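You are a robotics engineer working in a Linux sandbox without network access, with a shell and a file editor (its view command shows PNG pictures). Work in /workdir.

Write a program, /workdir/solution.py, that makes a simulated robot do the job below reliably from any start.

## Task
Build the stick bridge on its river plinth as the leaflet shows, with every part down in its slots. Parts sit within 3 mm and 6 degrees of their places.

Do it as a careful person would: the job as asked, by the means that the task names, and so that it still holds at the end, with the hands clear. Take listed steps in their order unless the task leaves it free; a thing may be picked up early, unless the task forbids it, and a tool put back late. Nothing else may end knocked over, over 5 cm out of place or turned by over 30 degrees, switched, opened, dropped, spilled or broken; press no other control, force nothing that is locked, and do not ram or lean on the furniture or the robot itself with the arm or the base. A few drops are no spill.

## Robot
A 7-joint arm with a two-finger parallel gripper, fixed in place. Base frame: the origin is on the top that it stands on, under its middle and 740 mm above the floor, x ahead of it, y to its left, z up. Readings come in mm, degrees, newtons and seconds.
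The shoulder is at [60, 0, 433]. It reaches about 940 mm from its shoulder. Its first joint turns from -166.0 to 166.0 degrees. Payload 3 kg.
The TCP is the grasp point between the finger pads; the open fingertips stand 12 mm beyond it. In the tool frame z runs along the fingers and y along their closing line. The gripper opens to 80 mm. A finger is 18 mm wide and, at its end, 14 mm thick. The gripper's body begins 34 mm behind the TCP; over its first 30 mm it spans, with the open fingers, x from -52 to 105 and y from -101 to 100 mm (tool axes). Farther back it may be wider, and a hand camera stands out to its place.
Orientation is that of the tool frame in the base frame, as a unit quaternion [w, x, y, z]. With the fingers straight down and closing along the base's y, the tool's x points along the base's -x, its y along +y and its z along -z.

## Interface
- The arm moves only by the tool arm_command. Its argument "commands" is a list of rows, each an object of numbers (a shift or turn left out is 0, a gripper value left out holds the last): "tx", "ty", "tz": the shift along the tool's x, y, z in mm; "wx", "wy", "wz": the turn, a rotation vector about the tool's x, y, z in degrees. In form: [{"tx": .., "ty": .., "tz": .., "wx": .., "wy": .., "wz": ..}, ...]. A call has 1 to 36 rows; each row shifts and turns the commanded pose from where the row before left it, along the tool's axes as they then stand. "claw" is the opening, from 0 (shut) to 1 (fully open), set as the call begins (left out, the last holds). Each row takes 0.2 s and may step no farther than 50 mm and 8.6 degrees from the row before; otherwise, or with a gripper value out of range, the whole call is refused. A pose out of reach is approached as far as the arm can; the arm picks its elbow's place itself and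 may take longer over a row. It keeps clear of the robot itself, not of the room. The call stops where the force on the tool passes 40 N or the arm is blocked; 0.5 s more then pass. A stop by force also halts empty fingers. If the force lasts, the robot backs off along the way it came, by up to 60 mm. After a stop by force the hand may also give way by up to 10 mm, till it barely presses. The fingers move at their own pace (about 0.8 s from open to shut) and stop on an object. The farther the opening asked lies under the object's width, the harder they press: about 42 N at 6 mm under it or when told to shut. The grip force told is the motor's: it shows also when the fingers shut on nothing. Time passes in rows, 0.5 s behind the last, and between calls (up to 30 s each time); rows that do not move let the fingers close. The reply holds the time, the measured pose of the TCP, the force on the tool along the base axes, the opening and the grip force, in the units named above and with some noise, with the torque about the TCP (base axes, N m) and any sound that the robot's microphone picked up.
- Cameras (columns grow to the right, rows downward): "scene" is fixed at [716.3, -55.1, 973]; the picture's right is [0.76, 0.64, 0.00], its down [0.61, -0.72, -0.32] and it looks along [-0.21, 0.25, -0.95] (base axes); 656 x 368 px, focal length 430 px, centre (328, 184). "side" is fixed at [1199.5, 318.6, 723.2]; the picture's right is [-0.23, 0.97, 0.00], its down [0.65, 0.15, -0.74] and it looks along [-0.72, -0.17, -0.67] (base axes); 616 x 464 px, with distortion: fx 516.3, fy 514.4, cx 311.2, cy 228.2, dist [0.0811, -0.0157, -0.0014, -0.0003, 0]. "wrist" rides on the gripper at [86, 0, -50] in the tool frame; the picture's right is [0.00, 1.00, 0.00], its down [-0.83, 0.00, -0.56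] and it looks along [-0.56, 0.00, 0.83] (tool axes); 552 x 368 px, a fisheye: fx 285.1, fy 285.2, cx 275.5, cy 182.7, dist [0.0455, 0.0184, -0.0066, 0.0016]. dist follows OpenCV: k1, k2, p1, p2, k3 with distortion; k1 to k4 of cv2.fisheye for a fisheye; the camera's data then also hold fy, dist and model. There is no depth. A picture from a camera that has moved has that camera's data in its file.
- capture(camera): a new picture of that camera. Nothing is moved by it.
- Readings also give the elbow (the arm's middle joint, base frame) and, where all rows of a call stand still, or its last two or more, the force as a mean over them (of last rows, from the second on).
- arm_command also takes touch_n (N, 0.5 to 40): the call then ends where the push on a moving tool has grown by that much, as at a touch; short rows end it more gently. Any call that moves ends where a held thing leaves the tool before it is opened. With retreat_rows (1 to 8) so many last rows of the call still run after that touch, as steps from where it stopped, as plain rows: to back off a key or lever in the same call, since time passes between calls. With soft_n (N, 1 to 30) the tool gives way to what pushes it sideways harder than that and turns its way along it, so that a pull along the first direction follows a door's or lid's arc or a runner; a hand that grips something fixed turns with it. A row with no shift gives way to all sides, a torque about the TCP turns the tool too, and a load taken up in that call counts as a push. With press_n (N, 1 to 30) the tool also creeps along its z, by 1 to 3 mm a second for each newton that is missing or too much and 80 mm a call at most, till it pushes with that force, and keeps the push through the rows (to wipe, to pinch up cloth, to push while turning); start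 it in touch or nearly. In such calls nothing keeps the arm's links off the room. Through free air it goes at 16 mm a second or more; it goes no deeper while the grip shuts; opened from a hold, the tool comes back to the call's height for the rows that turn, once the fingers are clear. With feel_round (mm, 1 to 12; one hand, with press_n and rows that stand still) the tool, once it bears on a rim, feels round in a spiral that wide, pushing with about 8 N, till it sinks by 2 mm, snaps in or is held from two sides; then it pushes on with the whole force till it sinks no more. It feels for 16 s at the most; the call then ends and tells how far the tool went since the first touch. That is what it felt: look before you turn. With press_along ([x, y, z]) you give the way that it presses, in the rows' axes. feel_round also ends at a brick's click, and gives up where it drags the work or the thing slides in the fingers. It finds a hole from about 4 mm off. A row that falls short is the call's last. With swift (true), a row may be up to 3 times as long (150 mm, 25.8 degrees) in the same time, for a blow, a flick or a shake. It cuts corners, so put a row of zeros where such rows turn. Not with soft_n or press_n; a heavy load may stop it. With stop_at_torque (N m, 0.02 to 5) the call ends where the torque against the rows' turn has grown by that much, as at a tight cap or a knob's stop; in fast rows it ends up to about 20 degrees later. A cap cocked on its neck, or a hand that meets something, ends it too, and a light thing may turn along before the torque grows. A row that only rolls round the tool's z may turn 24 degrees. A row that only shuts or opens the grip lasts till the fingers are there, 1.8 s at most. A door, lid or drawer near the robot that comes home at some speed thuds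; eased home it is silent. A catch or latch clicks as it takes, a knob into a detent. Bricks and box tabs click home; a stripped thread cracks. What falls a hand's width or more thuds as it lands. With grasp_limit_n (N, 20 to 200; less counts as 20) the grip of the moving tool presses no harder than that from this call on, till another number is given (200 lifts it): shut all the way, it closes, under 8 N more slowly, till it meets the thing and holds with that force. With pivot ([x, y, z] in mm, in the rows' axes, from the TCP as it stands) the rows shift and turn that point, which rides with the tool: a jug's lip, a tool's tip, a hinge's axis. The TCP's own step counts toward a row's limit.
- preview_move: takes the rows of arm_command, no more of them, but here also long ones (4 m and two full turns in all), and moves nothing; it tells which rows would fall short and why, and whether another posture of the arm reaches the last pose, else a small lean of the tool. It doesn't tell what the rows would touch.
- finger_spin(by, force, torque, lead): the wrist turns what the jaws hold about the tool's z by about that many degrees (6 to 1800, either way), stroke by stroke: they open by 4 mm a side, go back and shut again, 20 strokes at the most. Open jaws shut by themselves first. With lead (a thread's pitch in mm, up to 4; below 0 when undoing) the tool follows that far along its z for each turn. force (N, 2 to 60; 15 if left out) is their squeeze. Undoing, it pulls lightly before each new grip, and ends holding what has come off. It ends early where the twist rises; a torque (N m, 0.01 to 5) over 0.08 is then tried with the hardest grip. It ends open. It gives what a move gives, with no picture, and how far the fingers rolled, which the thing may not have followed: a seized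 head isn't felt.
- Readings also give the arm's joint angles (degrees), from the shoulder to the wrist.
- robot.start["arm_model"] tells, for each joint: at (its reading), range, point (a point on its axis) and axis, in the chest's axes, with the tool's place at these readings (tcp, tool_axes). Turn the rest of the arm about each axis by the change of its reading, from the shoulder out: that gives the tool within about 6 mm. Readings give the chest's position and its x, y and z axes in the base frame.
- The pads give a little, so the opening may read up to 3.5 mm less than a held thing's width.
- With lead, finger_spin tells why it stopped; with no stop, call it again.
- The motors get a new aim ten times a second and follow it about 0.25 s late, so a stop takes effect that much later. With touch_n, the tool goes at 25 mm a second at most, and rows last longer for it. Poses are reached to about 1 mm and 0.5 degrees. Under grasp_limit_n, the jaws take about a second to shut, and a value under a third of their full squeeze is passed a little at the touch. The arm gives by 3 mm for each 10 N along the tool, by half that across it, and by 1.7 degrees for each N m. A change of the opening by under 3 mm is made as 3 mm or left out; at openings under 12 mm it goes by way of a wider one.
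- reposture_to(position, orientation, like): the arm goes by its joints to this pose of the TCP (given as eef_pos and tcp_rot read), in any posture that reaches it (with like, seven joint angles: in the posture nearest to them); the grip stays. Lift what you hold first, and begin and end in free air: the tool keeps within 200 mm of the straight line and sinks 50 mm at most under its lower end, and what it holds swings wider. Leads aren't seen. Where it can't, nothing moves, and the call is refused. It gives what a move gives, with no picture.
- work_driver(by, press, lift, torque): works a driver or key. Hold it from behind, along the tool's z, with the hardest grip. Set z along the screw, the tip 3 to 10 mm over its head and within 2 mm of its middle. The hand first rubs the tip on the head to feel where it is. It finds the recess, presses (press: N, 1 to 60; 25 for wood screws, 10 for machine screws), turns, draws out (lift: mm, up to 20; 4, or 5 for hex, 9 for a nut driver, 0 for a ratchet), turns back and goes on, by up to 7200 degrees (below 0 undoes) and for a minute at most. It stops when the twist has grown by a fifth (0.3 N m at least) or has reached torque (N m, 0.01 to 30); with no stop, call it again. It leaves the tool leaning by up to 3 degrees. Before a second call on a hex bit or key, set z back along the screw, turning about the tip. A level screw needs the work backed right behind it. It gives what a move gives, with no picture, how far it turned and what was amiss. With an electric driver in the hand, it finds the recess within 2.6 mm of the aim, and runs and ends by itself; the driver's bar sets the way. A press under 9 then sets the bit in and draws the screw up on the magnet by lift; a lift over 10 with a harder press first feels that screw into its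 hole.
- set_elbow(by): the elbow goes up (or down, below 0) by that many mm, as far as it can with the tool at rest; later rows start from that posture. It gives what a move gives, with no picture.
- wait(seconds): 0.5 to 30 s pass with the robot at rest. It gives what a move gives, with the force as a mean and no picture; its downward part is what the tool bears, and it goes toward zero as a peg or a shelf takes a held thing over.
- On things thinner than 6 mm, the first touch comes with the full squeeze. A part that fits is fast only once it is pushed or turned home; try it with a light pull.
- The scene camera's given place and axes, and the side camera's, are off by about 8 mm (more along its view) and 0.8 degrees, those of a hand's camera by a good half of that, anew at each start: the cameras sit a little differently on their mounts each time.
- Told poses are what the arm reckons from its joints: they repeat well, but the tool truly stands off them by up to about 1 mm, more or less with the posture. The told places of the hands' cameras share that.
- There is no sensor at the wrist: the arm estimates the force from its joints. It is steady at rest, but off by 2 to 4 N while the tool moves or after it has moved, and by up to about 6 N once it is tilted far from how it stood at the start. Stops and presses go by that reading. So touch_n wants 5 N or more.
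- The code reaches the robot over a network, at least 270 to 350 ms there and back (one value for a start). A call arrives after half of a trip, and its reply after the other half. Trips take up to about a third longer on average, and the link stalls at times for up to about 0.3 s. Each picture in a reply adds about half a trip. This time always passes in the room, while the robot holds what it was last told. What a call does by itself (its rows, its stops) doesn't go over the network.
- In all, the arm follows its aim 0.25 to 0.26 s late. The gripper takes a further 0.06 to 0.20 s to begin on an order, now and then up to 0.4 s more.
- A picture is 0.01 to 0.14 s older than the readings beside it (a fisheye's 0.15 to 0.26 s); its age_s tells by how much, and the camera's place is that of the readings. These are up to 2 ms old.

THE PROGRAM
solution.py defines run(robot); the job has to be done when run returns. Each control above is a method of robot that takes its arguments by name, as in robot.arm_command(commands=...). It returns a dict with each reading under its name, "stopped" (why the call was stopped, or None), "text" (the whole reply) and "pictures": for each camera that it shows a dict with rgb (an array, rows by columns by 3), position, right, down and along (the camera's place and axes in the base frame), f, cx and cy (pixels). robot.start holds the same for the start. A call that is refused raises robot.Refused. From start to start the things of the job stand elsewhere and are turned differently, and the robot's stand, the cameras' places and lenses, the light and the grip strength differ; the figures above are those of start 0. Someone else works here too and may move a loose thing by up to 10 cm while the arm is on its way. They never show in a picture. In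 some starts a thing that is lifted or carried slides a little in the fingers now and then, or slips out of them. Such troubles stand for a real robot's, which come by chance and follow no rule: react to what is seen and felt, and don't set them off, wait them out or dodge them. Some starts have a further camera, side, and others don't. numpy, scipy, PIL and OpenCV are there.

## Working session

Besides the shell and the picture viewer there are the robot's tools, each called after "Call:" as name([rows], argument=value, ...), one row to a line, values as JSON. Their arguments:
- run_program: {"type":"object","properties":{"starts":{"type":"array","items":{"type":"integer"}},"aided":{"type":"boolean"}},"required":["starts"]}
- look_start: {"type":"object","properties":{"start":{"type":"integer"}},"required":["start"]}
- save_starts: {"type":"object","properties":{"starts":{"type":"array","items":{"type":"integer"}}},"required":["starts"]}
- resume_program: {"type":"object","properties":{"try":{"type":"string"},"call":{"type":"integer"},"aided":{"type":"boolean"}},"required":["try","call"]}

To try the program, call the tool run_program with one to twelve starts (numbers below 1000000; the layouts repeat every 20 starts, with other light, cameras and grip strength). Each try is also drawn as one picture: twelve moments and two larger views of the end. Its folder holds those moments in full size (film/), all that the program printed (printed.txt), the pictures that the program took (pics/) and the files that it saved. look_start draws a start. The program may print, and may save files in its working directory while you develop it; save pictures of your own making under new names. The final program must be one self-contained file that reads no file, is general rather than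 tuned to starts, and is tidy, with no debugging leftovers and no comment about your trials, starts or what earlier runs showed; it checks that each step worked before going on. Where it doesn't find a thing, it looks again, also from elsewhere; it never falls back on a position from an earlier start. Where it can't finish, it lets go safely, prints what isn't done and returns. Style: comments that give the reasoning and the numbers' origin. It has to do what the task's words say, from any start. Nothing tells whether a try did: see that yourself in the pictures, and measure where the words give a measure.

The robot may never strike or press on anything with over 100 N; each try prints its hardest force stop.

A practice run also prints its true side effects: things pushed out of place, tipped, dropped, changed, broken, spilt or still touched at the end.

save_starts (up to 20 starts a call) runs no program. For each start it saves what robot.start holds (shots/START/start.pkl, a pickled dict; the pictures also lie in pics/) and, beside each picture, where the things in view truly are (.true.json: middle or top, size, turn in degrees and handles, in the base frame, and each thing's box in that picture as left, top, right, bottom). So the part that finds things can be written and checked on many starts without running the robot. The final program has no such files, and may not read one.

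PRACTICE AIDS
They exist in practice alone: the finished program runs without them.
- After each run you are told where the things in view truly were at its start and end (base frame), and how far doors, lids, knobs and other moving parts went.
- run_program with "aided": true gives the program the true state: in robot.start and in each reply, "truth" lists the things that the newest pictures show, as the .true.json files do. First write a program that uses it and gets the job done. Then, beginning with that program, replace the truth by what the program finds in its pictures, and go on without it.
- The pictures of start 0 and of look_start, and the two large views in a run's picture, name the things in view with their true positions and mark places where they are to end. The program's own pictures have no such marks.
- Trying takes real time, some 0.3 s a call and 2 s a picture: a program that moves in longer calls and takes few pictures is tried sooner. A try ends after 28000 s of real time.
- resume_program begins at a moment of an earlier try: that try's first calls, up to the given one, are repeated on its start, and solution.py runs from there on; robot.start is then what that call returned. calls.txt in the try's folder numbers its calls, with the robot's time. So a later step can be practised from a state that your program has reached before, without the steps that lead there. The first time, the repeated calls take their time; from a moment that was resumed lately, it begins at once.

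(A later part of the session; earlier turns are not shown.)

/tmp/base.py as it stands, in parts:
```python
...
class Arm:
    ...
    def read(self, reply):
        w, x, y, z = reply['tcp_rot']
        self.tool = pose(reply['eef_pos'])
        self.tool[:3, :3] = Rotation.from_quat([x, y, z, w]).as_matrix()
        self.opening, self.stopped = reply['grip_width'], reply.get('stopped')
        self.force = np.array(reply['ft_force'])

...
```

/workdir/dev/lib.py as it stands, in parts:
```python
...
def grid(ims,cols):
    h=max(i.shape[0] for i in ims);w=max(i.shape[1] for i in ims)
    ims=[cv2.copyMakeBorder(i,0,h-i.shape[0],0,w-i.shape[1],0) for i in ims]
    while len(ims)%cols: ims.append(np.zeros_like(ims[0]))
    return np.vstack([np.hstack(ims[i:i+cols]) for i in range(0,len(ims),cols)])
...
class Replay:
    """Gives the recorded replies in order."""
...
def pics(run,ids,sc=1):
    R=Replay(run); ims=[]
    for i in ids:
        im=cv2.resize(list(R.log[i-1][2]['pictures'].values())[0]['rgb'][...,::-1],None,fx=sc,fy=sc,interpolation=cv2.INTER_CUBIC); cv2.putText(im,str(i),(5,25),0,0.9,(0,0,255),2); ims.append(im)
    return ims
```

```bash
cd /workdir; cat src/f_job.py; cat dev/tail.py; cat dev/lib.py
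```

```text
# ---------------------------------------------------------------------------------------- the job

# Each pad touches with two rows of lands, 0.5 to 6.5 and 10.5 to 17.5 mm above the fingertip. A hold
# is a place along a part and the height of the fingertips on it, chosen so that the lands meet wood:
# a pier by its body, or high by its posts where the hand must pass over a truss; a truss between its
# lugs, so far toward the camera that this sees the bottom chord past the end of the top one.
HOLDS = {'pier': [(0, 11.5), (15, 11.5), (-15, 11.5), (33, 28), (-33, 28)],
         'deck': [(0, -4.5), (15, -4.5), (-15, -4.5), (30, -4.5), (-30, -4.5)],
         'truss': [(-BAY / 2, TRUSS_TOP - 13), (BAY / 2 + 1, TRUSS_TOP - 13)],
         'tie': [(0, 5), (10, 5), (-10, 5)]}
IN_HAND = (2, 1, 2, 0.7, 2, 0.7)      # the pads fix a part but for sliding and swinging between them
NUDGES = ((0, 0), (0, 0), (0, 1.3), (0, -1.3), (2, 0), (-2, 0))      # of the aim, try after try


class Grip:
    """A way to take a part: the tool's pose on it, and how far the closing fingers will turn it."""

    def __init__(self, part, flip, hold, lean, twist):
        along, tip = hold
        self.flip, self.along, self.lean, self.twist = flip, along, lean, twist
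        tip = max(tip - abs(lean) / 12, BOARD_Z + 2 - part.T[2, 3])
        a = np.radians(lean)
        height = tip + PAD_TIP * np.cos(a) + PAD_HALF_WIDTH * abs(np.sin(a))
        self.on_part = pose(turn=(0, 0, flip)) @ tool_pose((along, 0, height), 0, lean)
        pivot = pose(self.on_part[:3, 3])
        self.approach = pivot @ pose(turn=(0, 0, twist)) @ inv(pivot) @ self.on_part
        a = np.radians(abs(twist))
        self.opening = round(part.width / np.cos(a) + 2 * PAD_HALF_WIDTH * np.tan(a) + 16)
        self.cost = abs(lean) + 2 * abs(twist) + 6 * HOLDS[part.kind].index(hold)


class Builder:
    """Takes the parts to their slots."""

    def __init__(self, robot):
        self.arm = Arm(robot)
        self.scene = Scene(robot, self.arm)
        self.load, self.held = None, None      # the part in the fingers, and its pose in the tool frame
        self.last_seen = []                    # where parts were that have since gone missing

    # Getting about.

    def hand_gap(self, tool, opening, part):
        """The least gap between the hand and the things; the fingers may touch the given part."""
        others, skin = [*self.scene.placed(part), (STAND, np.eye(4))], moved(tool, HAND.skin)
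        return min(skin[:, 2].min() - BOARD_Z, self.scene.headroom(skin).min(),
                   *(clearance(shape, tool, *other) for shape in (HAND, fingers(opening)) for other in others))

    def route(self, start, goal, carried=()):
        """Up, across and down, as low as hand and load clear everything by a finger's width."""
        points = np.vstack([HAND.skin, fingers(FULL_OPENING).skin[::2], fingers(0).corners,
                            *(moved(T, shape.skin[::4]) for shape, T in carried)])
        swept = np.vstack([moved(T, points) - (0, 0, T[2, 3]) for T in [start, *steps(start, goal, 15, 6)]])
        height = max(start[2, 3], goal[2, 3], RACK_TOP + 8 - swept[:, 2].min(),
                     -self.scene.headroom(swept).min())
        things = [(*thing, 10) for thing in [*self.scene.placed(self.load), (STAND, np.eye(4))]]
        # Someone may have moved a loose pier by 100 mm since it was last seen.
        things += [(p.shape, p.T, 110) for p in self.scene.loose() if p.kind == 'pier' and p is not self.load]
        for shape, T, margin in things:
            level = pose((*T[:2, 3], 0), (0, 0, heading(T[:3, 0])))
            corners, flat = moved(inv(level) @ T, shape.corners), moved(inv(level), swept)
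            over = np.all(((flat > corners.min(0) - margin) & (flat < corners.max(0) + margin))[:, :2], axis=1)
            if over.any():
                height = max(height, corners[:, 2].max() + 8 - flat[over, 2].min())
        return [raised(start, height - start[2, 3]), raised(goal, height - goal[2, 3]), goal]

    def travel(self, goal, opening=None):
        carried = [(self.load.shape, self.held)] if self.load else []
        for T in self.route(self.arm.tool, goal, carried):
            if max(apart(self.arm.tool, T)) > 2:
                free = self.arm.move(T, opening=opening)
                self.check_load()
                if not free:
                    raise Retry(f'the arm was stopped: {self.arm.stopped}')

    def look_down(self, place, count, height=170):
        """Pictures of a place from above, from up to so many sides."""
        arm, views, outward = self.arm, [], heading(place - SHOULDER)
        arm.move(raised(arm.tool, max(height - arm.tool[2, 3], 0)), opening=FULL_OPENING)
        # Where the arm can't stand over the place, it looks from nearer the plinth.
        spots = [place + (self.scene.plinth[:3, 3] - place) * share for share in (0, 0.25, 0.5)]
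        first = roll_of(arm.tool)
        for roll in sorted((-120, 0, 120), key=lambda roll: abs(roll - first)):
            poses = (tool_pose((*spot[:2], height), outward + MID_ROLL + roll, 20) for spot in spots)
            T = next((T for T in poses if self.in_reach(T) and self.hand_gap(T, FULL_OPENING, None) > 10
                      and arm.reaches([T])), None)
            if T is not None:
                with contextlib.suppress(Retry):
                    self.travel(T)
                views.append(arm.look())
            if len(views) == count:
                break
        return views

    def find_parts(self, views=()):
        """Looks for the parts that are missing: where they were last, then all over the board."""
        scene, views = self.scene, list(views)
        places = [(place, 2) for place in self.last_seen]
        places += [(moved(scene.plinth, np.array([x, -45, 0])), count)
                   for count in (1, 3) for x in (230, -230, 0)]
        for k, (place, count) in enumerate(places):
            if not any(map(scene.missing, LOOKS)):
                break
            views += self.look_down(place, count, 170 if self.last_seen else 200)
            if self.last_seen or k:
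                for kind in LOOKS:
                    scene.search(kind, views)
        self.last_seen = []
        debug('parts', *scene.loose())

    def lose(self, parts, why):
        for part in parts:
            self.scene.parts.remove(part)
            self.last_seen.append(part.T[:3, 3])
        raise Retry(why)

    def check_load(self):
        if self.load and self.arm.opening < self.load.width - 3.6:      # the pads give up to 3.5 mm
            part, self.load = self.load, None
            part.T = self.arm.tool @ self.held
            self.lose([part], f'the {part} slipped out of the fingers')

    # Taking.

    def grips(self, part):
        """The ways to take a part that are clear of other things, the plainest first."""
        twists = (0, 15, -15, 30, -30, 45, -45) if part.kind == 'tie' else (0,)
        grips = [Grip(part, *choice) for choice in itertools.product(
            (0, 180), HOLDS[part.kind], (0, 10, -10, 20, -20, 30, -30, 40, -40), twists)]
        for grip in sorted(grips, key=lambda g: g.cost + abs(roll_of(part.T @ g.approach)) / 20):
            take = part.T @ grip.approach
            if self.in_reach(take) and clearance(HAND, take, part.shape, part.T) > 3 \
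                    and self.hand_gap(take, grip.opening, part) > 2.5:
                yield grip

    def in_reach(self, tool):
        """A quick test before the arm is asked: the wrist's middle is within 719 mm of the shoulder."""
        back = tool[:3, 3] - 207 * tool[:3, 2] - SHOULDER
        aside = 88 * unit(back - (back @ tool[:3, 2]) * tool[:3, 2])
        return 215 < np.linalg.norm(back - aside) < 712 and abs(roll_of(tool)) < 160

    def plan(self, part, goals, most=np.inf):
        """A grip that costs less than most, and one of the goals that it can set the part down at."""
        for grip in self.grips(part):
            if grip.cost >= most:
                break
            take = part.T @ grip.approach
            for goal in sorted(goals, key=lambda T: abs(roll_of(T @ grip.on_part) - roll_of(take) / 2)):
                put = goal @ grip.on_part
                if self.in_reach(put) and self.hand_gap(put, part.width + 12, part) > 2.5:
                    if self.arm.reaches([raised(take, 100), take, raised(take, 100), raised(put, 60), put]):
                        return grip, goal
                    if not self.arm.reaches([raised(take, 100), take]):
                        break
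        return None

    def take(self, part, grip):
        """Looks at the part closely and grips it."""
        arm, scene = self.arm, self.scene
        self.travel(raised(part.T @ grip.approach, 45), grip.opening)
        view = arm.look()
        T, share = locate(part.shape, part.T, [view], scene.placed(part), 3, 2, LYING)
        debug('  close look', vec(inv(part.T) @ T), share)
        gone = {*scene.gone(view), *([part] if share < SURE else [])}
        if gone:
            self.lose(gone, 'moved: ' + ', '.join(map(str, gone)))
        part.T = T
        take = part.T @ grip.approach
        arm.move(raised(take, 16), 25)
        arm.move(take, touch_n=8)
        arm.settle(take, 0.7)
        if apart(arm.tool, take)[0] < 2.5:
            arm.set_opening(0)
        debug('  gripped', arm.opening, vec(inv(take) @ arm.tool))
        if not part.width - 3.6 < arm.opening < part.width + 1.5:
            arm.set_opening(grip.opening)
            self.lose([part], f'the fingers missed the {part}')
        # The pads have centred the part and squared it to themselves.
        held = inv(grip.on_part) if grip.twist else inv(arm.tool) @ part.T
        squared = turn_of(held @ grip.on_part) * (1, 0, 1)
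        held = pose(turn=-squared) @ held
        held[1, 3] = inv(grip.on_part)[1, 3]
        self.load, self.held = part, held

    # Setting in.

    def see_load(self):
        """Measures the part in the fingers against what is built; gives the arm's error."""
        self.check_load()
        view, part, scene = self.arm.look(), self.load, self.scene
        error = scene.register(view, [(part.shape, view.tool @ self.held)])
        tool, others = inv(error) @ view.tool, scene.placed(part)
        slides = [tool @ pose((x, 0, z), (0, a, 0)) @ self.held for x, z, a in itertools.product(
            either_way(6, 1.5), either_way(6, 1.5), either_way(9, 1.5))]
        part.T, share = best_fit(part.shape, slides, 1.5, [view], others, IN_HAND, tool)
        slide = vec(inv(tool) @ part.T @ inv(self.held))
        debug('SLIDE' if np.abs(slide).max() > 2 or share < 0.5 else '  in hand', part.kind, slide, share)
        keep(view, scene.placed())
        self.held = inv(tool) @ part.T
        return error

    def lower(self, goal, depth):
        """Lowers the load into a slot that is so deep, till it is under the rim."""
        arm, part = self.arm, self.load
        self.travel(raised(goal @ inv(self.held), depth + 10))
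        for nudge in NUDGES:
            for _ in range(3):
                put = self.see_load() @ goal @ pose((*nudge, 0)) @ inv(self.held)
                miss, tilt = apart(arm.tool, raised(put, depth + 10))
                if miss < 5 and tilt < 1.5:
                    break
                arm.move(raised(put, depth + 10))
            arm.settle(raised(put, depth + 2))
            self.check_load()
            arm.move(raised(put, -1.5), 1.2, touch_n=8)       # slowly: at speed a graze reads as a touch
            debug('  pushed to', vec(inv(put) @ arm.tool), arm.force)
            self.see_load()
            off = misfit(part.shape, part.T, goal)
            debug('  seat', off.min(0), off.max(0))
            if off[:, 2].max() < depth - 1:
                return
            debug('AGAIN', part, off[:, 2].min(), off[:, 2].max())
            arm.move(raised(put, depth + 10), 10)
        raise Retry(f"the {part.kind} doesn't go in")

    def let_go(self):
        """Opens a little and lifts off. The arm is too stiff to follow a bevel, but a freed part does."""
        self.arm.set_opening(self.load.width + 12)
        self.load = None
        self.arm.move(raised(self.arm.tool, 45), 15)

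    def look_across(self, part):
        """A picture of a part from its side."""
        place = moved(part.T, part.shape.middle) + (0, 0, 110)
        poses = [tool_pose(place, heading(part.T[:3, 1]) + flip, lean) for lean in (0, 15) for flip in (0, 180)]
        for T in sorted(poses, key=lambda T: abs(roll_of(T)) > 110):
            if self.in_reach(T) and self.hand_gap(T, FULL_OPENING, None) > 10:
                with contextlib.suppress(Retry):
                    self.travel(T, FULL_OPENING)
                break
        return self.arm.look()

    def fill(self, slot):
        scene, goal = self.scene, self.scene.goal(slot)
        best = None
        for most in (1, 15, 45, np.inf):
            for part in sorted(scene.loose(), key=lambda p: apart(p.T, goal)[0]):
                if part.kind == slot.kind and not best:
                    plan = self.plan(part, [goal, goal @ HALF_TURN], most)
                    best = plan and (part, *plan)
        if not best:
            raise Stuck(f'no part for the {slot}')
        part, grip, goal = best
        debug('TAKE', part, 'for', slot, grip.flip, grip.along, grip.lean, grip.twist)
        self.take(part, grip)
        self.lower(goal, slot.depth)
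        self.let_go()
        views = [self.arm.look(), self.look_across(part)]
        if not scene.check_seat(part, slot, views):
            raise Retry(f'the {slot} is not down in its slots')

    def build(self):
        scene = self.scene
        self.find_parts(scene.calibrate(scene.find_plinth()))
        for slot in scene.slots:
            for _ in range(5):
                try:
                    self.find_parts() if self.last_seen else None
                    self.fill(slot)
                    break
                except Retry as why:
                    debug('RETRY', why)
                    if self.load:
                        raise Stuck(why)
            else:
                raise Stuck(f'the {slot} failed again and again')


def run(robot):
    builder = Builder(robot)
    try:
        builder.build()
    except Stuck as why:
        print('Not done:', why)
    builder.arm.move(raised(builder.arm.tool, 100))


# ---- development aids
import pickle, time, traceback
np.set_printoptions(suppress=True, linewidth=200, precision=2)
LOG, KEPT = [], []
def vec(T): return np.r_[T[:3, 3], turn_of(T)].round(2)
def debug(*a):
    line = [f'[{len(LOG)}]', *(f'{x:.2f}' if isinstance(x, (float, np.floating)) else x for x in a)]
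    with open('debug.txt', 'a') as f: print(*line, file=f)
    if str(a[0]).isupper() and a[0] != 'TAKE': print(*line)
def keep(view, things, *_):
    at = next(i + 1 for i, (n, k, r) in enumerate(LOG) if n == 'capture' and any(p is view.picture for p in r['pictures'].values()))
    names = {id(s): k for k, s in SHAPES.items()}
    KEPT.append((at, view.camera.copy(), [(names[id(s)], T.copy()) for s, T in things]))
class Recorder:
    def __init__(self, robot):
        self.robot, self.start, self.Refused = robot, robot.start, robot.Refused
    def __getattr__(self, name):
        def call(**kw):
            r = getattr(self.robot, name)(**kw)
            LOG.append((name, kw, r))
            if name not in ('capture', 'preview_move') and (r.get('stopped') or 'sound' in r.get('text', '')):
                debug('     !', name, str(r.get('stopped'))[:60], r.get('sound', ''), r.get('ft_force'))
            return r
        return call
plain_run = run
def run(robot):
    t0 = time.process_time()
    try:
        plain_run(Recorder(robot))
    except Exception:
        print(traceback.format_exc())
    ts = [r['t'] for n, k, r in LOG if 't' in r]
    print('calls', len(LOG), 'pictures', sum(n == 'capture' for n, k, r in LOG), 'previews', sum(n == 'preview_move' for n, k, r in LOG), 't', ts[-1:], 'cpu', round(time.process_time() - t0))
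    pickle.dump((robot.start, LOG, KEPT), open('log.pkl', 'wb'))
import glob,pickle,sys,time,json
exec(''.join(open(f).read() for f in sorted(glob.glob('/workdir/src/*.py'))))
def overlay(view,things,sc=3,crop=None,g=0.8,others=()):
    im=cv2.resize(np.clip((view.picture['rgb'][...,::-1]/255.)**g*255,0,255).astype(np.uint8),None,fx=sc,fy=sc,interpolation=cv2.INTER_CUBIC)
    for i,(sh,T) in enumerate(things):
        p,t=view.edges(sh,T,list(things)+list(others))
        if not len(p): continue
        at,n=view.across(p,t,T); m,c=view.match(at,n,1.5)
        for a,nn,mm,cc in zip(at,n,m,c):
            q=(a+0.5)*sc-0.5; tt=nn[::-1]*(1,-1)*sc*0.8
            col=(0,255,0) if abs(mm)<0.5 and cc>.5 else (255,255,0) if abs(mm)<1 and cc>.5 else (255,0,255)
            cv2.line(im,tuple(((q-tt)*16).astype(int)),tuple(((q+tt)*16).astype(int)),col,1,cv2.LINE_AA,4)
    for sh,T in view.blockers:
        for a in view.pixels(sh.points,T): cv2.circle(im,tuple((a*sc).astype(int)),1,(0,0,255),-1)
    if crop: im=im[crop[2]*sc:crop[3]*sc,crop[0]*sc:crop[1]*sc]
    return im
def grid(ims,cols):
    h=max(i.shape[0] for i in ims);w=max(i.shape[1] for i in ims)
    ims=[cv2.copyMakeBorder(i,0,h-i.shape[0],0,w-i.shape[1],0) for i in ims]
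    while len(ims)%cols: ims.append(np.zeros_like(ims[0]))
    return np.vstack([np.hstack(ims[i:i+cols]) for i in range(0,len(ims),cols)])
def vec(T): return np.r_[T[:3,3],turn_of(T)].round(2)
np.set_printoptions(suppress=True,linewidth=200)
def debug(*a): print(*(f'{x:.2f}' if isinstance(x, (float, np.floating)) else x for x in a))
def keep(*a): pass
class End(Exception): pass
class Replay:
    """Gives the recorded replies in order."""
    class Refused(Exception): pass
    def __init__(s,run,upto=10**9):
        s.start,s.log,s.kept=pickle.load(open(glob.glob(f'/workdir/runs/{run:03d}_*/log.pkl' if isinstance(run,int) else f'/workdir/runs/{run}/log.pkl')[0],'rb')); s.i=0; s.upto=upto
    def __getattr__(s,name):
        def call(**kw):
            if s.i>=min(len(s.log),s.upto): raise End()
            n,k,r=s.log[s.i]; s.i+=1
            if n!=name: raise End(f'call {s.i}: {name} but log has {n}')
            return r
        return call
def kept(run,ids=None,sc=2):
    R=Replay(run); ims=[]
    for i,C,th in R.kept:
        if ids is None or i in ids:
            p=list(R.log[i-1][2]['pictures'].values())[0]
            im=overlay(View(p,C),[(SHAPES[k],T) for k,T in th],sc); cv2.putText(im,str(i),(5,25),0,0.9,(0,0,255),2); ims.append(im)
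    return ims
def pics(run,ids,sc=1):
    R=Replay(run); ims=[]
    for i in ids:
        im=cv2.resize(list(R.log[i-1][2]['pictures'].values())[0]['rgb'][...,::-1],None,fx=sc,fy=sc,interpolation=cv2.INTER_CUBIC); cv2.putText(im,str(i),(5,25),0,0.9,(0,0,255),2); ims.append(im)
    return ims
```

```bash
cd /workdir; tail -60 runs/019_start43/debug.txt | cut -c1-200; ls runs/019_start43 runs/019_start43/film
```

```text
[242]   candidate tie 0.47 [-51.38 140.75  -0.12   0.01   0.03   4.64] 0.33 0.84
[242]   candidate tie 0.46 [-124.25  305.17   -0.09   -0.01   -0.     70.87] 0.44 0.29
[242]   candidate tie 0.37 [ 29.7  232.61  -0.04  -0.    -0.03  66.14] 0.43 0.23
[246]   candidate tie 0.48 [-51.3  138.91  -0.35   0.04   0.05   8.35] 0.30 0.82
[246]   candidate tie 0.46 [-124.25  305.17   -0.09   -0.01   -0.     70.87] 0.44 0.29
[246]   candidate tie 0.31 [-42.05 142.47  -0.05   0.01  -0.     4.76] 0.29 0.62
[246]   candidate tie 0.29 [-71.54 134.83  -0.03  -0.     0.     5.51] 0.23 0.76
[251]   candidate tie 0.46 [-124.25  305.17   -0.09   -0.01   -0.     70.87] 0.44 0.29
[251]   candidate tie 0.33 [-63.68 138.45  -0.11   0.    -0.02   7.75] 0.28 0.71
[251]   candidate tie 0.32 [-37.9  138.48  -0.24   0.02  -0.06   3.92] 0.23 0.64
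[251]   candidate tie 0.27 [-134.57  282.95    0.03   -0.01    0.02   72.56] 0.37 0.08
[261]   candidate tie 0.46 [-124.25  305.17   -0.09   -0.01   -0.     70.87] 0.44 0.29
[261]   candidate tie 0.27 [-134.57  282.95    0.03   -0.01    0.02   72.56] 0.37 0.08
[272]   candidate tie 0.46 [-124.25  305.17   -0.09   -0.01   -0.     70.87] 0.44 0.29
[272]   candidate tie 0.27 [-134.81  282.61    0.04   -0.01    0.02   72.36] 0.36 0.07
[283]   candidate tie 0.46 [-124.25  305.17   -0.09   -0.01   -0.     70.87] 0.44 0.29
[283]   candidate tie 0.27 [-134.81  282.61    0.04   -0.01    0.02   72.36] 0.36 0.07
[283] parts tie at (198, 65, 20)
[284] TAKE tie at (198, 65, 20) for tie at (-57, 0, 88) of the plinth 0 10 30 15
[287]   close look [-0.23  1.1  -0.32  0.08  0.06  0.14] 0.95
[290]   gripped 11.40 [-0.44  0.19  0.43  0.43 -0.01 -0.2 ]
[294]   registered [ 0.68  0.15  0.05  0.03 -0.07  0.03] 0.24
[294]   in hand tie [-0.43  0.14 -0.86  0.17  0.36 -0.32] 0.97
[299]   pushed to [-0.49 -1.19  0.98  0.25  0.08 -0.05] [ 1.3 -0.7 -0.4]
[300]   registered [ 0.2   0.92 -0.5  -0.01 -0.06  0.16] 0.23
[300]   in hand tie [-0.3  -0.07  0.62 -0.12  0.12  0.14] 0.92
[300]   seat [-1.09 -0.89 -1.87] [-0.95 -0.79 -1.64]
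[306]   registered [ 0.21  0.03 -0.58  0.08 -0.04 -0.04] 0.24
[306]   registered [ 1.34  0.26  0.92  0.02 -0.05 -0.07] 0.21
[306] UNSEATED tie at (-57, 0, 88) of the plinth [ 4.03  1.25 -1.73 -2.34  0.23  1.01] -1.30 0.27
[306] RETRY the tie at (-57, 0, 88) of the plinth is not down in its slots
[307] TAKE tie at (517, 314, 106) for tie at (-57, 0, 88) of the plinth 180 0 0 0
[310]   close look [11.34 -1.54 -0.02 -0.03 -0.15  3.4 ] 0.38
[310] RETRY moved: tie at (517, 314, 106)
[317]   candidate tie 0.68 [-41.34 142.16  -0.14   0.02  -0.     5.68] 0.30 0.73
[317]   candidate tie 0.49 [-51.24 138.4   -0.     0.02  -0.01   8.08] 0.29 0.86
[317]   candidate tie 0.41 [-122.52  303.82   -0.05   -0.03    0.01   69.4 ] 0.37 0.24
[317]   candidate tie 0.36 [ 63.16 228.12  -0.08   0.    -0.04  60.69] 0.47 0.20
[317]   candidate tie 0.35 [ 25.6  230.04  -0.12  -0.01  -0.03  58.06] 0.39 0.34
[321]   candidate tie 0.68 [-41.34 142.16  -0.14   0.02  -0.     5.68] 0.30 0.73
[321]   candidate tie 0.49 [-51.24 138.4   -0.     0.02  -0.01   8.08] 0.29 0.86
[321]   candidate tie 0.41 [-122.52  303.82   -0.05   -0.03    0.01   69.4 ] 0.37 0.24
[321]   candidate tie 0.35 [ 28.92 239.24  -0.05  -0.05   0.05  53.33] 0.33 0.18
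[321]   candidate tie 0.31 [ 10.66 149.6   -0.06   0.02  -0.01  11.48] 0.24 0.26
[326]   candidate tie 0.47 [-51.49 138.58  -0.14   0.03   0.01   8.04] 0.30 0.81
[326]   candidate tie 0.41 [-122.52  303.82   -0.05   -0.03    0.01   69.4 ] 0.37 0.24
[326]   candidate tie 0.30 [-41.86 142.37  -0.02   0.01   0.03   4.78] 0.29 0.61
[326]   candidate tie 0.29 [-71.89 136.69  -0.24  -0.01   0.05   2.7 ] 0.23 0.74
[326]   candidate tie 0.27 [-136.06  273.35   -0.07   -0.02    0.05   66.41] 0.36 0.20
[330]   candidate tie 0.41 [-122.52  303.82   -0.05   -0.03    0.01   69.4 ] 0.37 0.24
[330]   candidate tie 0.33 [-62.9  138.54  -0.1    0.     0.02   7.4 ] 0.28 0.71
[330]   candidate tie 0.29 [-38.7  138.04  -0.12   0.    -0.01   2.86] 0.24 0.64
[330]   candidate tie 0.27 [-136.06  273.35   -0.07   -0.02    0.05   66.41] 0.36 0.20
[340]   candidate tie 0.41 [-122.52  303.82   -0.05   -0.03    0.01   69.4 ] 0.37 0.24
[340]   candidate tie 0.27 [-136.06  273.35   -0.07   -0.02    0.05   66.41] 0.36 0.20
[350]   candidate tie 0.41 [-122.52  303.82   -0.05   -0.03    0.01   69.4 ] 0.37 0.24
[350]   candidate tie 0.27 [-135.84  273.32    0.06   -0.04    0.07   66.39] 0.34 0.18
[361]   candidate tie 0.41 [-122.52  303.82   -0.05   -0.03    0.01   69.4 ] 0.37 0.24
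[361]   candidate tie 0.27 [-135.84  273.32    0.06   -0.04    0.07   66.39] 0.34 0.18
[361] parts
runs/019_start43:
calls.txt
debug.txt
film
film.png
log.pkl
pics
printed.txt
solution.py

runs/019_start43/film:
00_0s.png
01_26s.png
02_61s.png
03_91s.png
04_115s.png
05_145s.png
06_182s.png
07_227s.png
08_285s.png
09_373s.png
10_466s.png
11_573s.png
```

```bash
cd /workdir; tail -50 runs/019_start41/debug.txt | cut -c1-200
```

```text
[264]   candidate tie 0.46 [-29.03 130.36  -0.27   0.01  -0.01   8.72] 0.28 0.82
[264]   candidate tie 0.30 [-66.44 122.17  -0.21   0.01  -0.03  15.47] 0.21 0.58
[264]   candidate tie 0.29 [-130.02  300.57   -0.33    0.04   -0.     85.9 ] 0.32 0.04
[268]   candidate tie 0.53 [-32.37 128.09  -0.19   0.03   0.02  11.22] 0.31 0.83
[268]   candidate tie 0.33 [  0.65 133.49  -0.31   0.01  -0.02  10.8 ] 0.18 0.51
[268]   candidate tie 0.30 [-51.76 122.31  -0.31  -0.01   0.01  12.4 ] 0.25 0.73
[268]   candidate tie 0.29 [-130.02  300.57   -0.33    0.04   -0.     85.9 ] 0.32 0.04
[272]   candidate tie 0.35 [-31.9  127.05  -0.2    0.01   0.05   9.27] 0.27 0.79
[272]   candidate tie 0.29 [-130.02  300.57   -0.33    0.04   -0.     85.9 ] 0.32 0.04
[272]   candidate tie 0.21 [-51.89 122.55  -0.38   0.    -0.01  12.66] 0.24 0.70
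[282]   candidate tie 0.29 [-130.02  300.57   -0.33    0.04   -0.     85.9 ] 0.32 0.04
[293]   candidate tie 0.34 [107.26 294.54  -0.38   0.03  -0.06  74.25] 0.26 0.08
[293]   candidate tie 0.29 [-130.02  300.57   -0.33    0.04   -0.     85.9 ] 0.32 0.04
[303]   candidate tie 0.34 [107.26 294.54  -0.38   0.03  -0.06  74.25] 0.26 0.08
[303]   candidate tie 0.29 [-130.02  300.57   -0.33    0.04   -0.     85.9 ] 0.32 0.04
[303] parts tie at (199, 68, 20)
[304] TAKE tie at (199, 68, 20) for tie at (-57, 0, 88) of the plinth 0 10 30 15
[307]   close look [ 1.57 -0.58 -0.29  0.08  0.07  0.1 ] 0.92
[310]   gripped 11.20 [ 0.88 -0.19 -0.29 -0.21 -0.3   0.01]
[314]   registered [ 0.12  0.27 -0.29 -0.05 -0.02 -0.04] 0.19
[314]   in hand tie [-0.67  0.17  0.42  0.12 -0.23 -0.13] 0.96
[319]   pushed to [-1.03 -0.72  0.98  0.19  0.13 -0.2 ] [1.4 0.8 0.6]
[320]   registered [ 0.08 -0.14 -0.49 -0.02  0.   -0.12] 0.21
[320]   in hand tie [-0.88 -0.14  1.53 -0.18 -0.91  0.35] 0.98
[320]   seat [-0.34 -1.11 -3.89] [-0.19 -0.9  -2.63]
[326]   registered [-0.36 -0.41 -0.82 -0.01 -0.01 -0.2 ] 0.23
[326]   registered [ 1.12 -0.09  0.26  0.02 -0.05  0.03] 0.18
[326] UNSEATED tie at (-57, 0, 88) of the plinth [ 4.2  -1.43 -0.09 -2.51  5.5   0.6 ] 4.53 0.29
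[326] RETRY the tie at (-57, 0, 88) of the plinth is not down in its slots
[327] TAKE tie at (516, 314, 108) for tie at (-57, 0, 88) of the plinth 180 0 0 0
[330]   close look [ 4.02 -1.15  0.29 -0.06 -0.04  0.6 ] 0.31
[330] RETRY moved: tie at (516, 314, 108)
[337]   candidate tie 0.61 [-28.61 130.94  -0.34   0.05  -0.01   8.2 ] 0.31 0.82
[337]   candidate tie 0.41 [-56.42 124.01  -0.21  -0.01  -0.01  15.4 ] 0.24 0.64
[337]   candidate tie 0.33 [-14.33 132.5   -0.22   0.01   0.     5.84] 0.23 0.63
[337]   candidate tie 0.24 [ 13.9  220.    -0.2   -0.    -0.02  67.92] 0.23 0.11
[337]   candidate tie 0.24 [ 30.07 263.51  -0.22  -0.02   0.    71.75] 0.44 0.27
[341]   candidate tie 0.61 [-28.6  130.97  -0.3    0.04   0.02   7.92] 0.32 0.81
[341]   candidate tie 0.41 [-56.42 124.01  -0.21  -0.01  -0.01  15.4 ] 0.24 0.64
[341]   candidate tie 0.33 [-14.04 132.36  -0.22   0.01   0.01   5.55] 0.22 0.57
[341]   candidate tie 0.24 [ 13.9  220.    -0.2   -0.    -0.02  67.92] 0.23 0.11
[341]   candidate tie 0.24 [ 30.06 263.48  -0.21  -0.01   0.    71.69] 0.43 0.27
[346]   candidate tie 0.50 [-31.94 128.98  -0.33   0.03  -0.03  11.49] 0.31 0.83
[346]   candidate tie 0.34 [-21.87 131.24  -0.28   0.01  -0.01   8.76] 0.22 0.74
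[346]   candidate tie 0.25 [-69.79 119.01  -0.41  -0.02   0.08  13.13] 0.24 0.59
[350]   candidate tie 0.32 [-31.63 128.08  -0.3    0.01   0.02  10.04] 0.26 0.78
[350]   candidate tie 0.20 [-21.58 131.44  -0.25   0.01  -0.02   6.22] 0.21 0.61
[370]   candidate tie 0.33 [107.63 295.69  -0.47   0.05  -0.08  74.37] 0.25 0.11
[380]   candidate tie 0.33 [107.63 295.69  -0.47   0.05  -0.08  74.37] 0.25 0.11
[380] parts
```

```bash
cd /workdir; grep -v candidate runs/019_start43/debug.txt | awk -F'[][]' '$2>=170 && $2<=232' | cut -c1-170; echo; grep -v candidate runs/019_start41/debug.txt | awk -F'[][]' '$2>=222 && $2<=252' | cut -c1-170
```

```text
[170]   registered [ 0.22  0.43 -0.34 -0.07  0.03  0.  ] 0.71
[170]   in hand truss [ 0.37  0.14 -0.25 -0.43  0.51 -0.02] 0.58
[170]   seat [-0.96 -0.49  0.41] [-0.36 -0.23  1.54]
[176]   registered [ 0.26  0.28 -0.34 -0.09  0.02 -0.02] 0.71
[176]   registered [ 0.06 -0.1  -0.11 -0.04  0.01 -0.05] 0.68
[176]   placed truss at (0, -33, 34) of the plinth [-0.25  0.03  0.27  0.06 -0.02 -0.03] 0.32 0.64
[176]    level [-0.29 -0.08  0.07 -0.01 -0.01 -0.01] 0.64
[177] TAKE tie at (280, 54, 19) for tie at (0, 0, 88) of the plinth 180 0 0 0
[180]   close look [-0.22  0.75 -0.22  0.01 -0.15  0.15] 0.90
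[183]   gripped 11.20 [-0.27  0.12 -0.35 -0.25  0.28  0.14]
[187]   registered [-0.05  0.    0.04 -0.04  0.03 -0.02] 0.66
[187]   in hand tie [-0.57  0.29  0.03  0.07 -0.12 -0.2 ] 0.80
[192]   pushed to [ 0.33 -0.06  0.   -0.08 -0.04  0.07] [-0.3 -0.8  5.8]
[193]   registered [-0.05 -0.45  0.1   0.06  0.04 -0.08] 0.68
[193]   in hand tie [-0.15 -0.07  0.19 -0.06 -0.09  0.11] 0.83
[193]   seat [ 0.09  0.29 -0.28] [ 0.26  0.46 -0.22]
[199]   registered [-0.45 -0.56  0.1   0.01 -0.01 -0.08] 0.65
[199]   registered [-0.05 -0.31 -0.32 -0.05  0.07 -0.03] 0.58
[199]   placed tie at (0, 0, 88) of the plinth [ 0.14  0.74  0.25  1.72 -0.25 -0.25] 0.62 0.88
[199]    level [ 0.02  0.44  0.02  0.01 -0.01 -0.18] 0.86
[200] TAKE tie at (188, 147, 20) for tie at (-57, 0, 88) of the plinth 180 -10 -20 30
[203]   close look [ 1.15  0.06 -0.1  -0.04 -0.04  0.04] 0.73
[206]   gripped 11.20 [-0.46  0.18 -0.62 -0.1  -0.01  0.19]
[210]   registered [ 0.26  0.13  0.33  0.   -0.07  0.06] 0.18
[210] SLIDE tie [-4.32  0.08 -4.26 -0.11  7.96  0.1 ] 0.78
[212]   registered [-0.45 -0.    0.47  0.03 -0.06  0.05] 0.16
[212] SLIDE tie [ 2.05 -0.    5.48 -0.13  8.85  0.08] 0.96
[214]   registered [ 0.41  0.54 -0.34  0.03 -0.   -0.06] 0.14
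[214]   in hand tie [ 0.23 -0.01 -0.05 -0.08  0.17  0.08] 0.99
[219]   pushed to [ 1.85 -0.55  1.04  0.33  0.16 -0.26] [ 0.7 -0.4  1.5]
[220]   registered [ 0.64  0.34  0.78 -0.03  0.04 -0.  ] 0.16
[220]   in hand tie [-0.05  0.   -0.03 -0.07 -0.09  0.07] 0.98
[220]   seat [ 0.97 -0.2  -2.  ] [ 1.06 -0.15 -1.81]
[226]   registered [-0.02 -0.03 -0.09 -0.   -0.02 -0.07] 0.11
[226]   registered [ 0.75 -0.34  0.31  0.02 -0.02  0.02] 0.21
[226] UNSEATED tie at (-57, 0, 88) of the plinth [ 1.24 -1.38  3.34  1.31 -1.72 -0.63] 4.82 0.20
[226] RETRY the tie at (-57, 0, 88) of the plinth is not down in its slots
[227] TAKE tie at (513, 315, 111) for tie at (-57, 0, 88) of the plinth 180 0 0 0
[230]   close look [-1.53  2.69  0.01  0.07  0.07  2.61] 0.29
[230] RETRY moved: tie at (513, 315, 111)

[225]   registered [ 0.06  0.06 -0.25 -0.08  0.1  -0.09] 0.59
[225]   registered [-0.24  0.12  0.15 -0.03  0.03 -0.11] 0.53
[225]   placed tie at (0, 0, 88) of the plinth [-0.42  0.68  0.2   1.67 -0.19  0.13] 0.53 0.87
[225]    level [-0.49  0.39  0.02  0.01 -0.    0.18] 0.86
[226] TAKE tie at (188, 149, 20) for tie at (-57, 0, 88) of the plinth 180 -10 -20 30
[229]   close look [ 1.58 -0.29 -0.07 -0.03 -0.02  0.23] 0.70
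[232]   gripped 11.20 [ 0.62  0.05 -0.19  0.09 -0.01 -0.21]
[236]   registered [-0.11 -0.26 -0.31 -0.02  0.03  0.03] 0.13
[236] SLIDE tie [-4.91 -0.   -2.06 -0.11  9.85  0.05] 0.94
[238]   registered [-0.63 -0.63  0.03  0.02  0.01 -0.1 ] 0.12
[238]   in hand tie [-0.79  0.02  0.29 -0.08 -0.47  0.05] 0.98
[242]   pushed to [ 1.46  0.56  2.03 -0.19 -0.24  0.09] [ 1.6  2.  -0.1]
[243]   registered [-0.17 -0.49 -0.32 -0.03  0.06 -0.08] 0.15
[243] SLIDE tie [ 0.55  0.    2.96 -0.08  5.46  0.05] 0.98
[243]   seat [ -1.05  -0.75 -10.81] [ 0.23  0.14 -2.31]
[249]   registered [ 0.7  -0.04  0.32 -0.   -0.   -0.06] 0.10
[249]   registered [ 1.07  0.13  0.49  0.01 -0.06  0.05] 0.17
[249] UNSEATED tie at (-57, 0, 88) of the plinth [ 0.36  2.07 -1.38 -2.46  0.1  -1.04] -1.06 0.21
[249] RETRY the tie at (-57, 0, 88) of the plinth is not down in its slots
[250] TAKE tie at (515, 319, 106) for tie at (-57, 0, 88) of the plinth 180 0 0 0
```

```bash
cd /workdir; cat > /tmp/a.py <<'E'
exec(open('dev/lib.py').read())
R=Replay('019_start43')
for i,(n,k,r) in enumerate(R.log,1):
    if 198<=i<=232:
        print(i,n,len(k.get('commands',[])),{a:b for a,b in k.items() if a!='commands'}, r.get('eef_pos'), r.get('ft_force'), r.get('grip_width'), r.get('stopped'), [v for kk,v in r.items() if 'joint' in kk])
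ids=[i for i,(n,k,r) in enumerate(R.log,1) if n=='capture' and 195<=i<=232]
print(ids)
cv2.imwrite('pics/a.png',grid(pics('019_start43',ids),3))
E
python3 /tmp/a.py
```

```text
198 arm_command 11 {'claw': 1.0} [474.3, 277.3, 223.7] [0.9, 0.3, 0.1] 79.8 None [[112.8, 58.5, -79.6, 131.8, 71.3, 62.7, -56.6], [170.0, -180.0]]
199 capture 0 {'camera': 'wrist'} None None None None []
200 preview_move 7 {} None None None None []
201 arm_command 17 {'claw': 0.5} [246.0, 165.1, 223.9] [1.3, 0.0, 0.1] 39.8 None [[161.3, 44.4, -111.5, 173.7, 70.7, 62.0, -158.2], [0.0, -50.0]]
202 arm_command 4 {'claw': 0.5} [246.0, 165.1, 223.8] [1.9, 0.0, 0.0] 39.8 None [[161.3, 44.4, -111.5, 173.7, 70.7, 62.0, -158.1], [0.0, -50.0]]
203 capture 0 {'camera': 'wrist'} None None None None []
204 arm_command 8 {} [195.6, 139.7, 52.3] [1.5, 0.0, 1.5] 39.8 None [[113.8, 48.3, -46.5, 163.3, 106.7, 56.0, -202.9], [10.0, -10.0]]
205 arm_command 1 {'touch_n': 8} [195.5, 138.9, 37.8] [0.5, -0.4, 1.6] 39.8 None [[111.6, 51.2, -43.6, 161.3, 108.5, 56.8, -203.7], [10.0, -10.0]]
206 arm_command 1 {'claw': 0.0} [195.5, 138.9, 37.9] [0.5, -0.3, 1.6] 11.2 None [[111.6, 51.2, -43.6, 161.3, 108.6, 56.7, -203.7], [10.0, -10.0]]
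207 arm_command 3 {} [196.2, 138.9, 143.1] [0.9, 0.6, -0.2] 11.4 None [[144.0, 42.9, -80.1, 173.8, 87.9, 61.9, -188.5], [300.0, -20.0]]
208 arm_command 10 {} [521.3, 308.8, 146.5] [-0.4, -0.1, -1.2] 11.4 None [[88.0, 61.9, -64.9, 114.3, 81.1, 75.6, -153.7], [270.0, -50.0]]
209 arm_command 1 {} [520.3, 310.2, 142.3] [0.7, -0.3, 0.0] 11.4 None [[87.9, 62.1, -64.4, 114.3, 81.6, 75.2, -153.8], [270.0, -50.0]]
210 capture 0 {'camera': 'wrist'} None None None None []
211 arm_command 1 {} [521.2, 308.7, 136.5] [-0.3, 0.2, 1.3] 11.4 None [[82.0, 61.0, -61.4, 111.9, 82.2, 80.2, -156.7], [270.0, -50.0]]
212 capture 0 {'camera': 'wrist'} None None None None []
213 arm_command 2 {} [523.7, 307.1, 142.5] [0.4, -0.3, 0.0] 11.4 None [[74.8, 59.6, -58.4, 108.7, 82.0, 87.7, -158.2], [270.0, -50.0]]
214 capture 0 {'camera': 'wrist'} None None None None []
215 arm_command 1 {} [522.1, 306.6, 133.1] [1.6, 0.0, 0.7] 11.4 None [[74.9, 61.0, -58.3, 108.6, 83.2, 87.8, -158.7], [270.0, -50.0]]
216 arm_command 1 {} [523.5, 306.6, 134.7] [0.4, 1.1, 0.9] 11.4 None [[75.2, 60.9, -58.5, 108.6, 83.0, 87.5, -158.6], [270.0, -50.0]]
217 arm_command 1 {} [522.5, 307.7, 134.0] [1.2, -0.4, -0.2] 11.4 None [[74.9, 60.8, -58.2, 108.5, 83.1, 87.7, -158.5], [270.0, -50.0]]
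218 arm_command 1 {} [522.5, 307.7, 134.1] [1.2, -0.3, -0.2] 11.4 None [[75.0, 60.8, -58.2, 108.5, 83.1, 87.7, -158.5], [270.0, -50.0]]
219 arm_command 9 {'touch_n': 8} [523.8, 307.0, 123.1] [0.7, -0.4, 1.5] 11.4 None [[74.2, 61.7, -57.2, 108.0, 83.9, 86.8, -159.3], [270.0, -50.0]]
220 capture 0 {'camera': 'wrist'} None None None None []
221 arm_command 1 {'claw': 0.3} [523.7, 307.0, 123.1] [0.8, -0.5, 1.7] 24.4 None [[74.2, 61.7, -57.2, 108.1, 83.9, 86.8, -159.3], [270.0, -50.0]]
222 arm_command 4 {} [523.1, 306.6, 167.4] [1.2, -1.1, -1.5] 24.4 None [[77.0, 57.6, -61.3, 110.2, 80.8, 88.8, -157.6], [270.0, -50.0]]
223 capture 0 {'camera': 'wrist'} None None None None []
224 arm_command 2 {'claw': 1.0} [523.5, 305.9, 222.3] [-0.5, 0.4, -0.5] 79.6 None [[80.1, 52.7, -66.4, 111.6, 76.7, 91.3, -155.0], [270.0, -50.0]]
225 arm_command 16 {'claw': 1.0} [514.3, 317.3, 223.1] [1.7, -0.8, 0.4] 79.6 None [[106.7, 65.7, -78.6, 120.7, 73.7, 68.4, -53.8], [170.0, -190.0]]
226 capture 0 {'camera': 'wrist'} None None None None []
227 preview_move 6 {} None None None None []
228 arm_command 11 {'claw': 0.35} [512.3, 314.0, 221.9] [0.9, 0.1, 1.8] 28.1 None [[105.9, 57.9, -74.5, 122.6, 67.9, 59.7, -141.3], [260.0, -110.0]]
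229 arm_command 2 {'claw': 0.35} [513.1, 314.4, 172.9] [2.2, 0.1, 1.5] 28.1 None [[102.4, 60.9, -68.3, 121.5, 73.4, 55.9, -143.2], [260.0, -150.0]]
230 capture 0 {'camera': 'wrist'} None None None None []
231 arm_command 1 {'claw': 1.0} [512.8, 314.8, 172.8] [2.2, 0.3, 1.4] 79.8 None [[102.4, 60.9, -68.2, 121.5, 73.4, 55.9, -143.2], [260.0, -150.0]]
232 preview_move 2 {} None None None None []
[196, 199, 203, 210, 212, 214, 220, 223, 226, 230]
```

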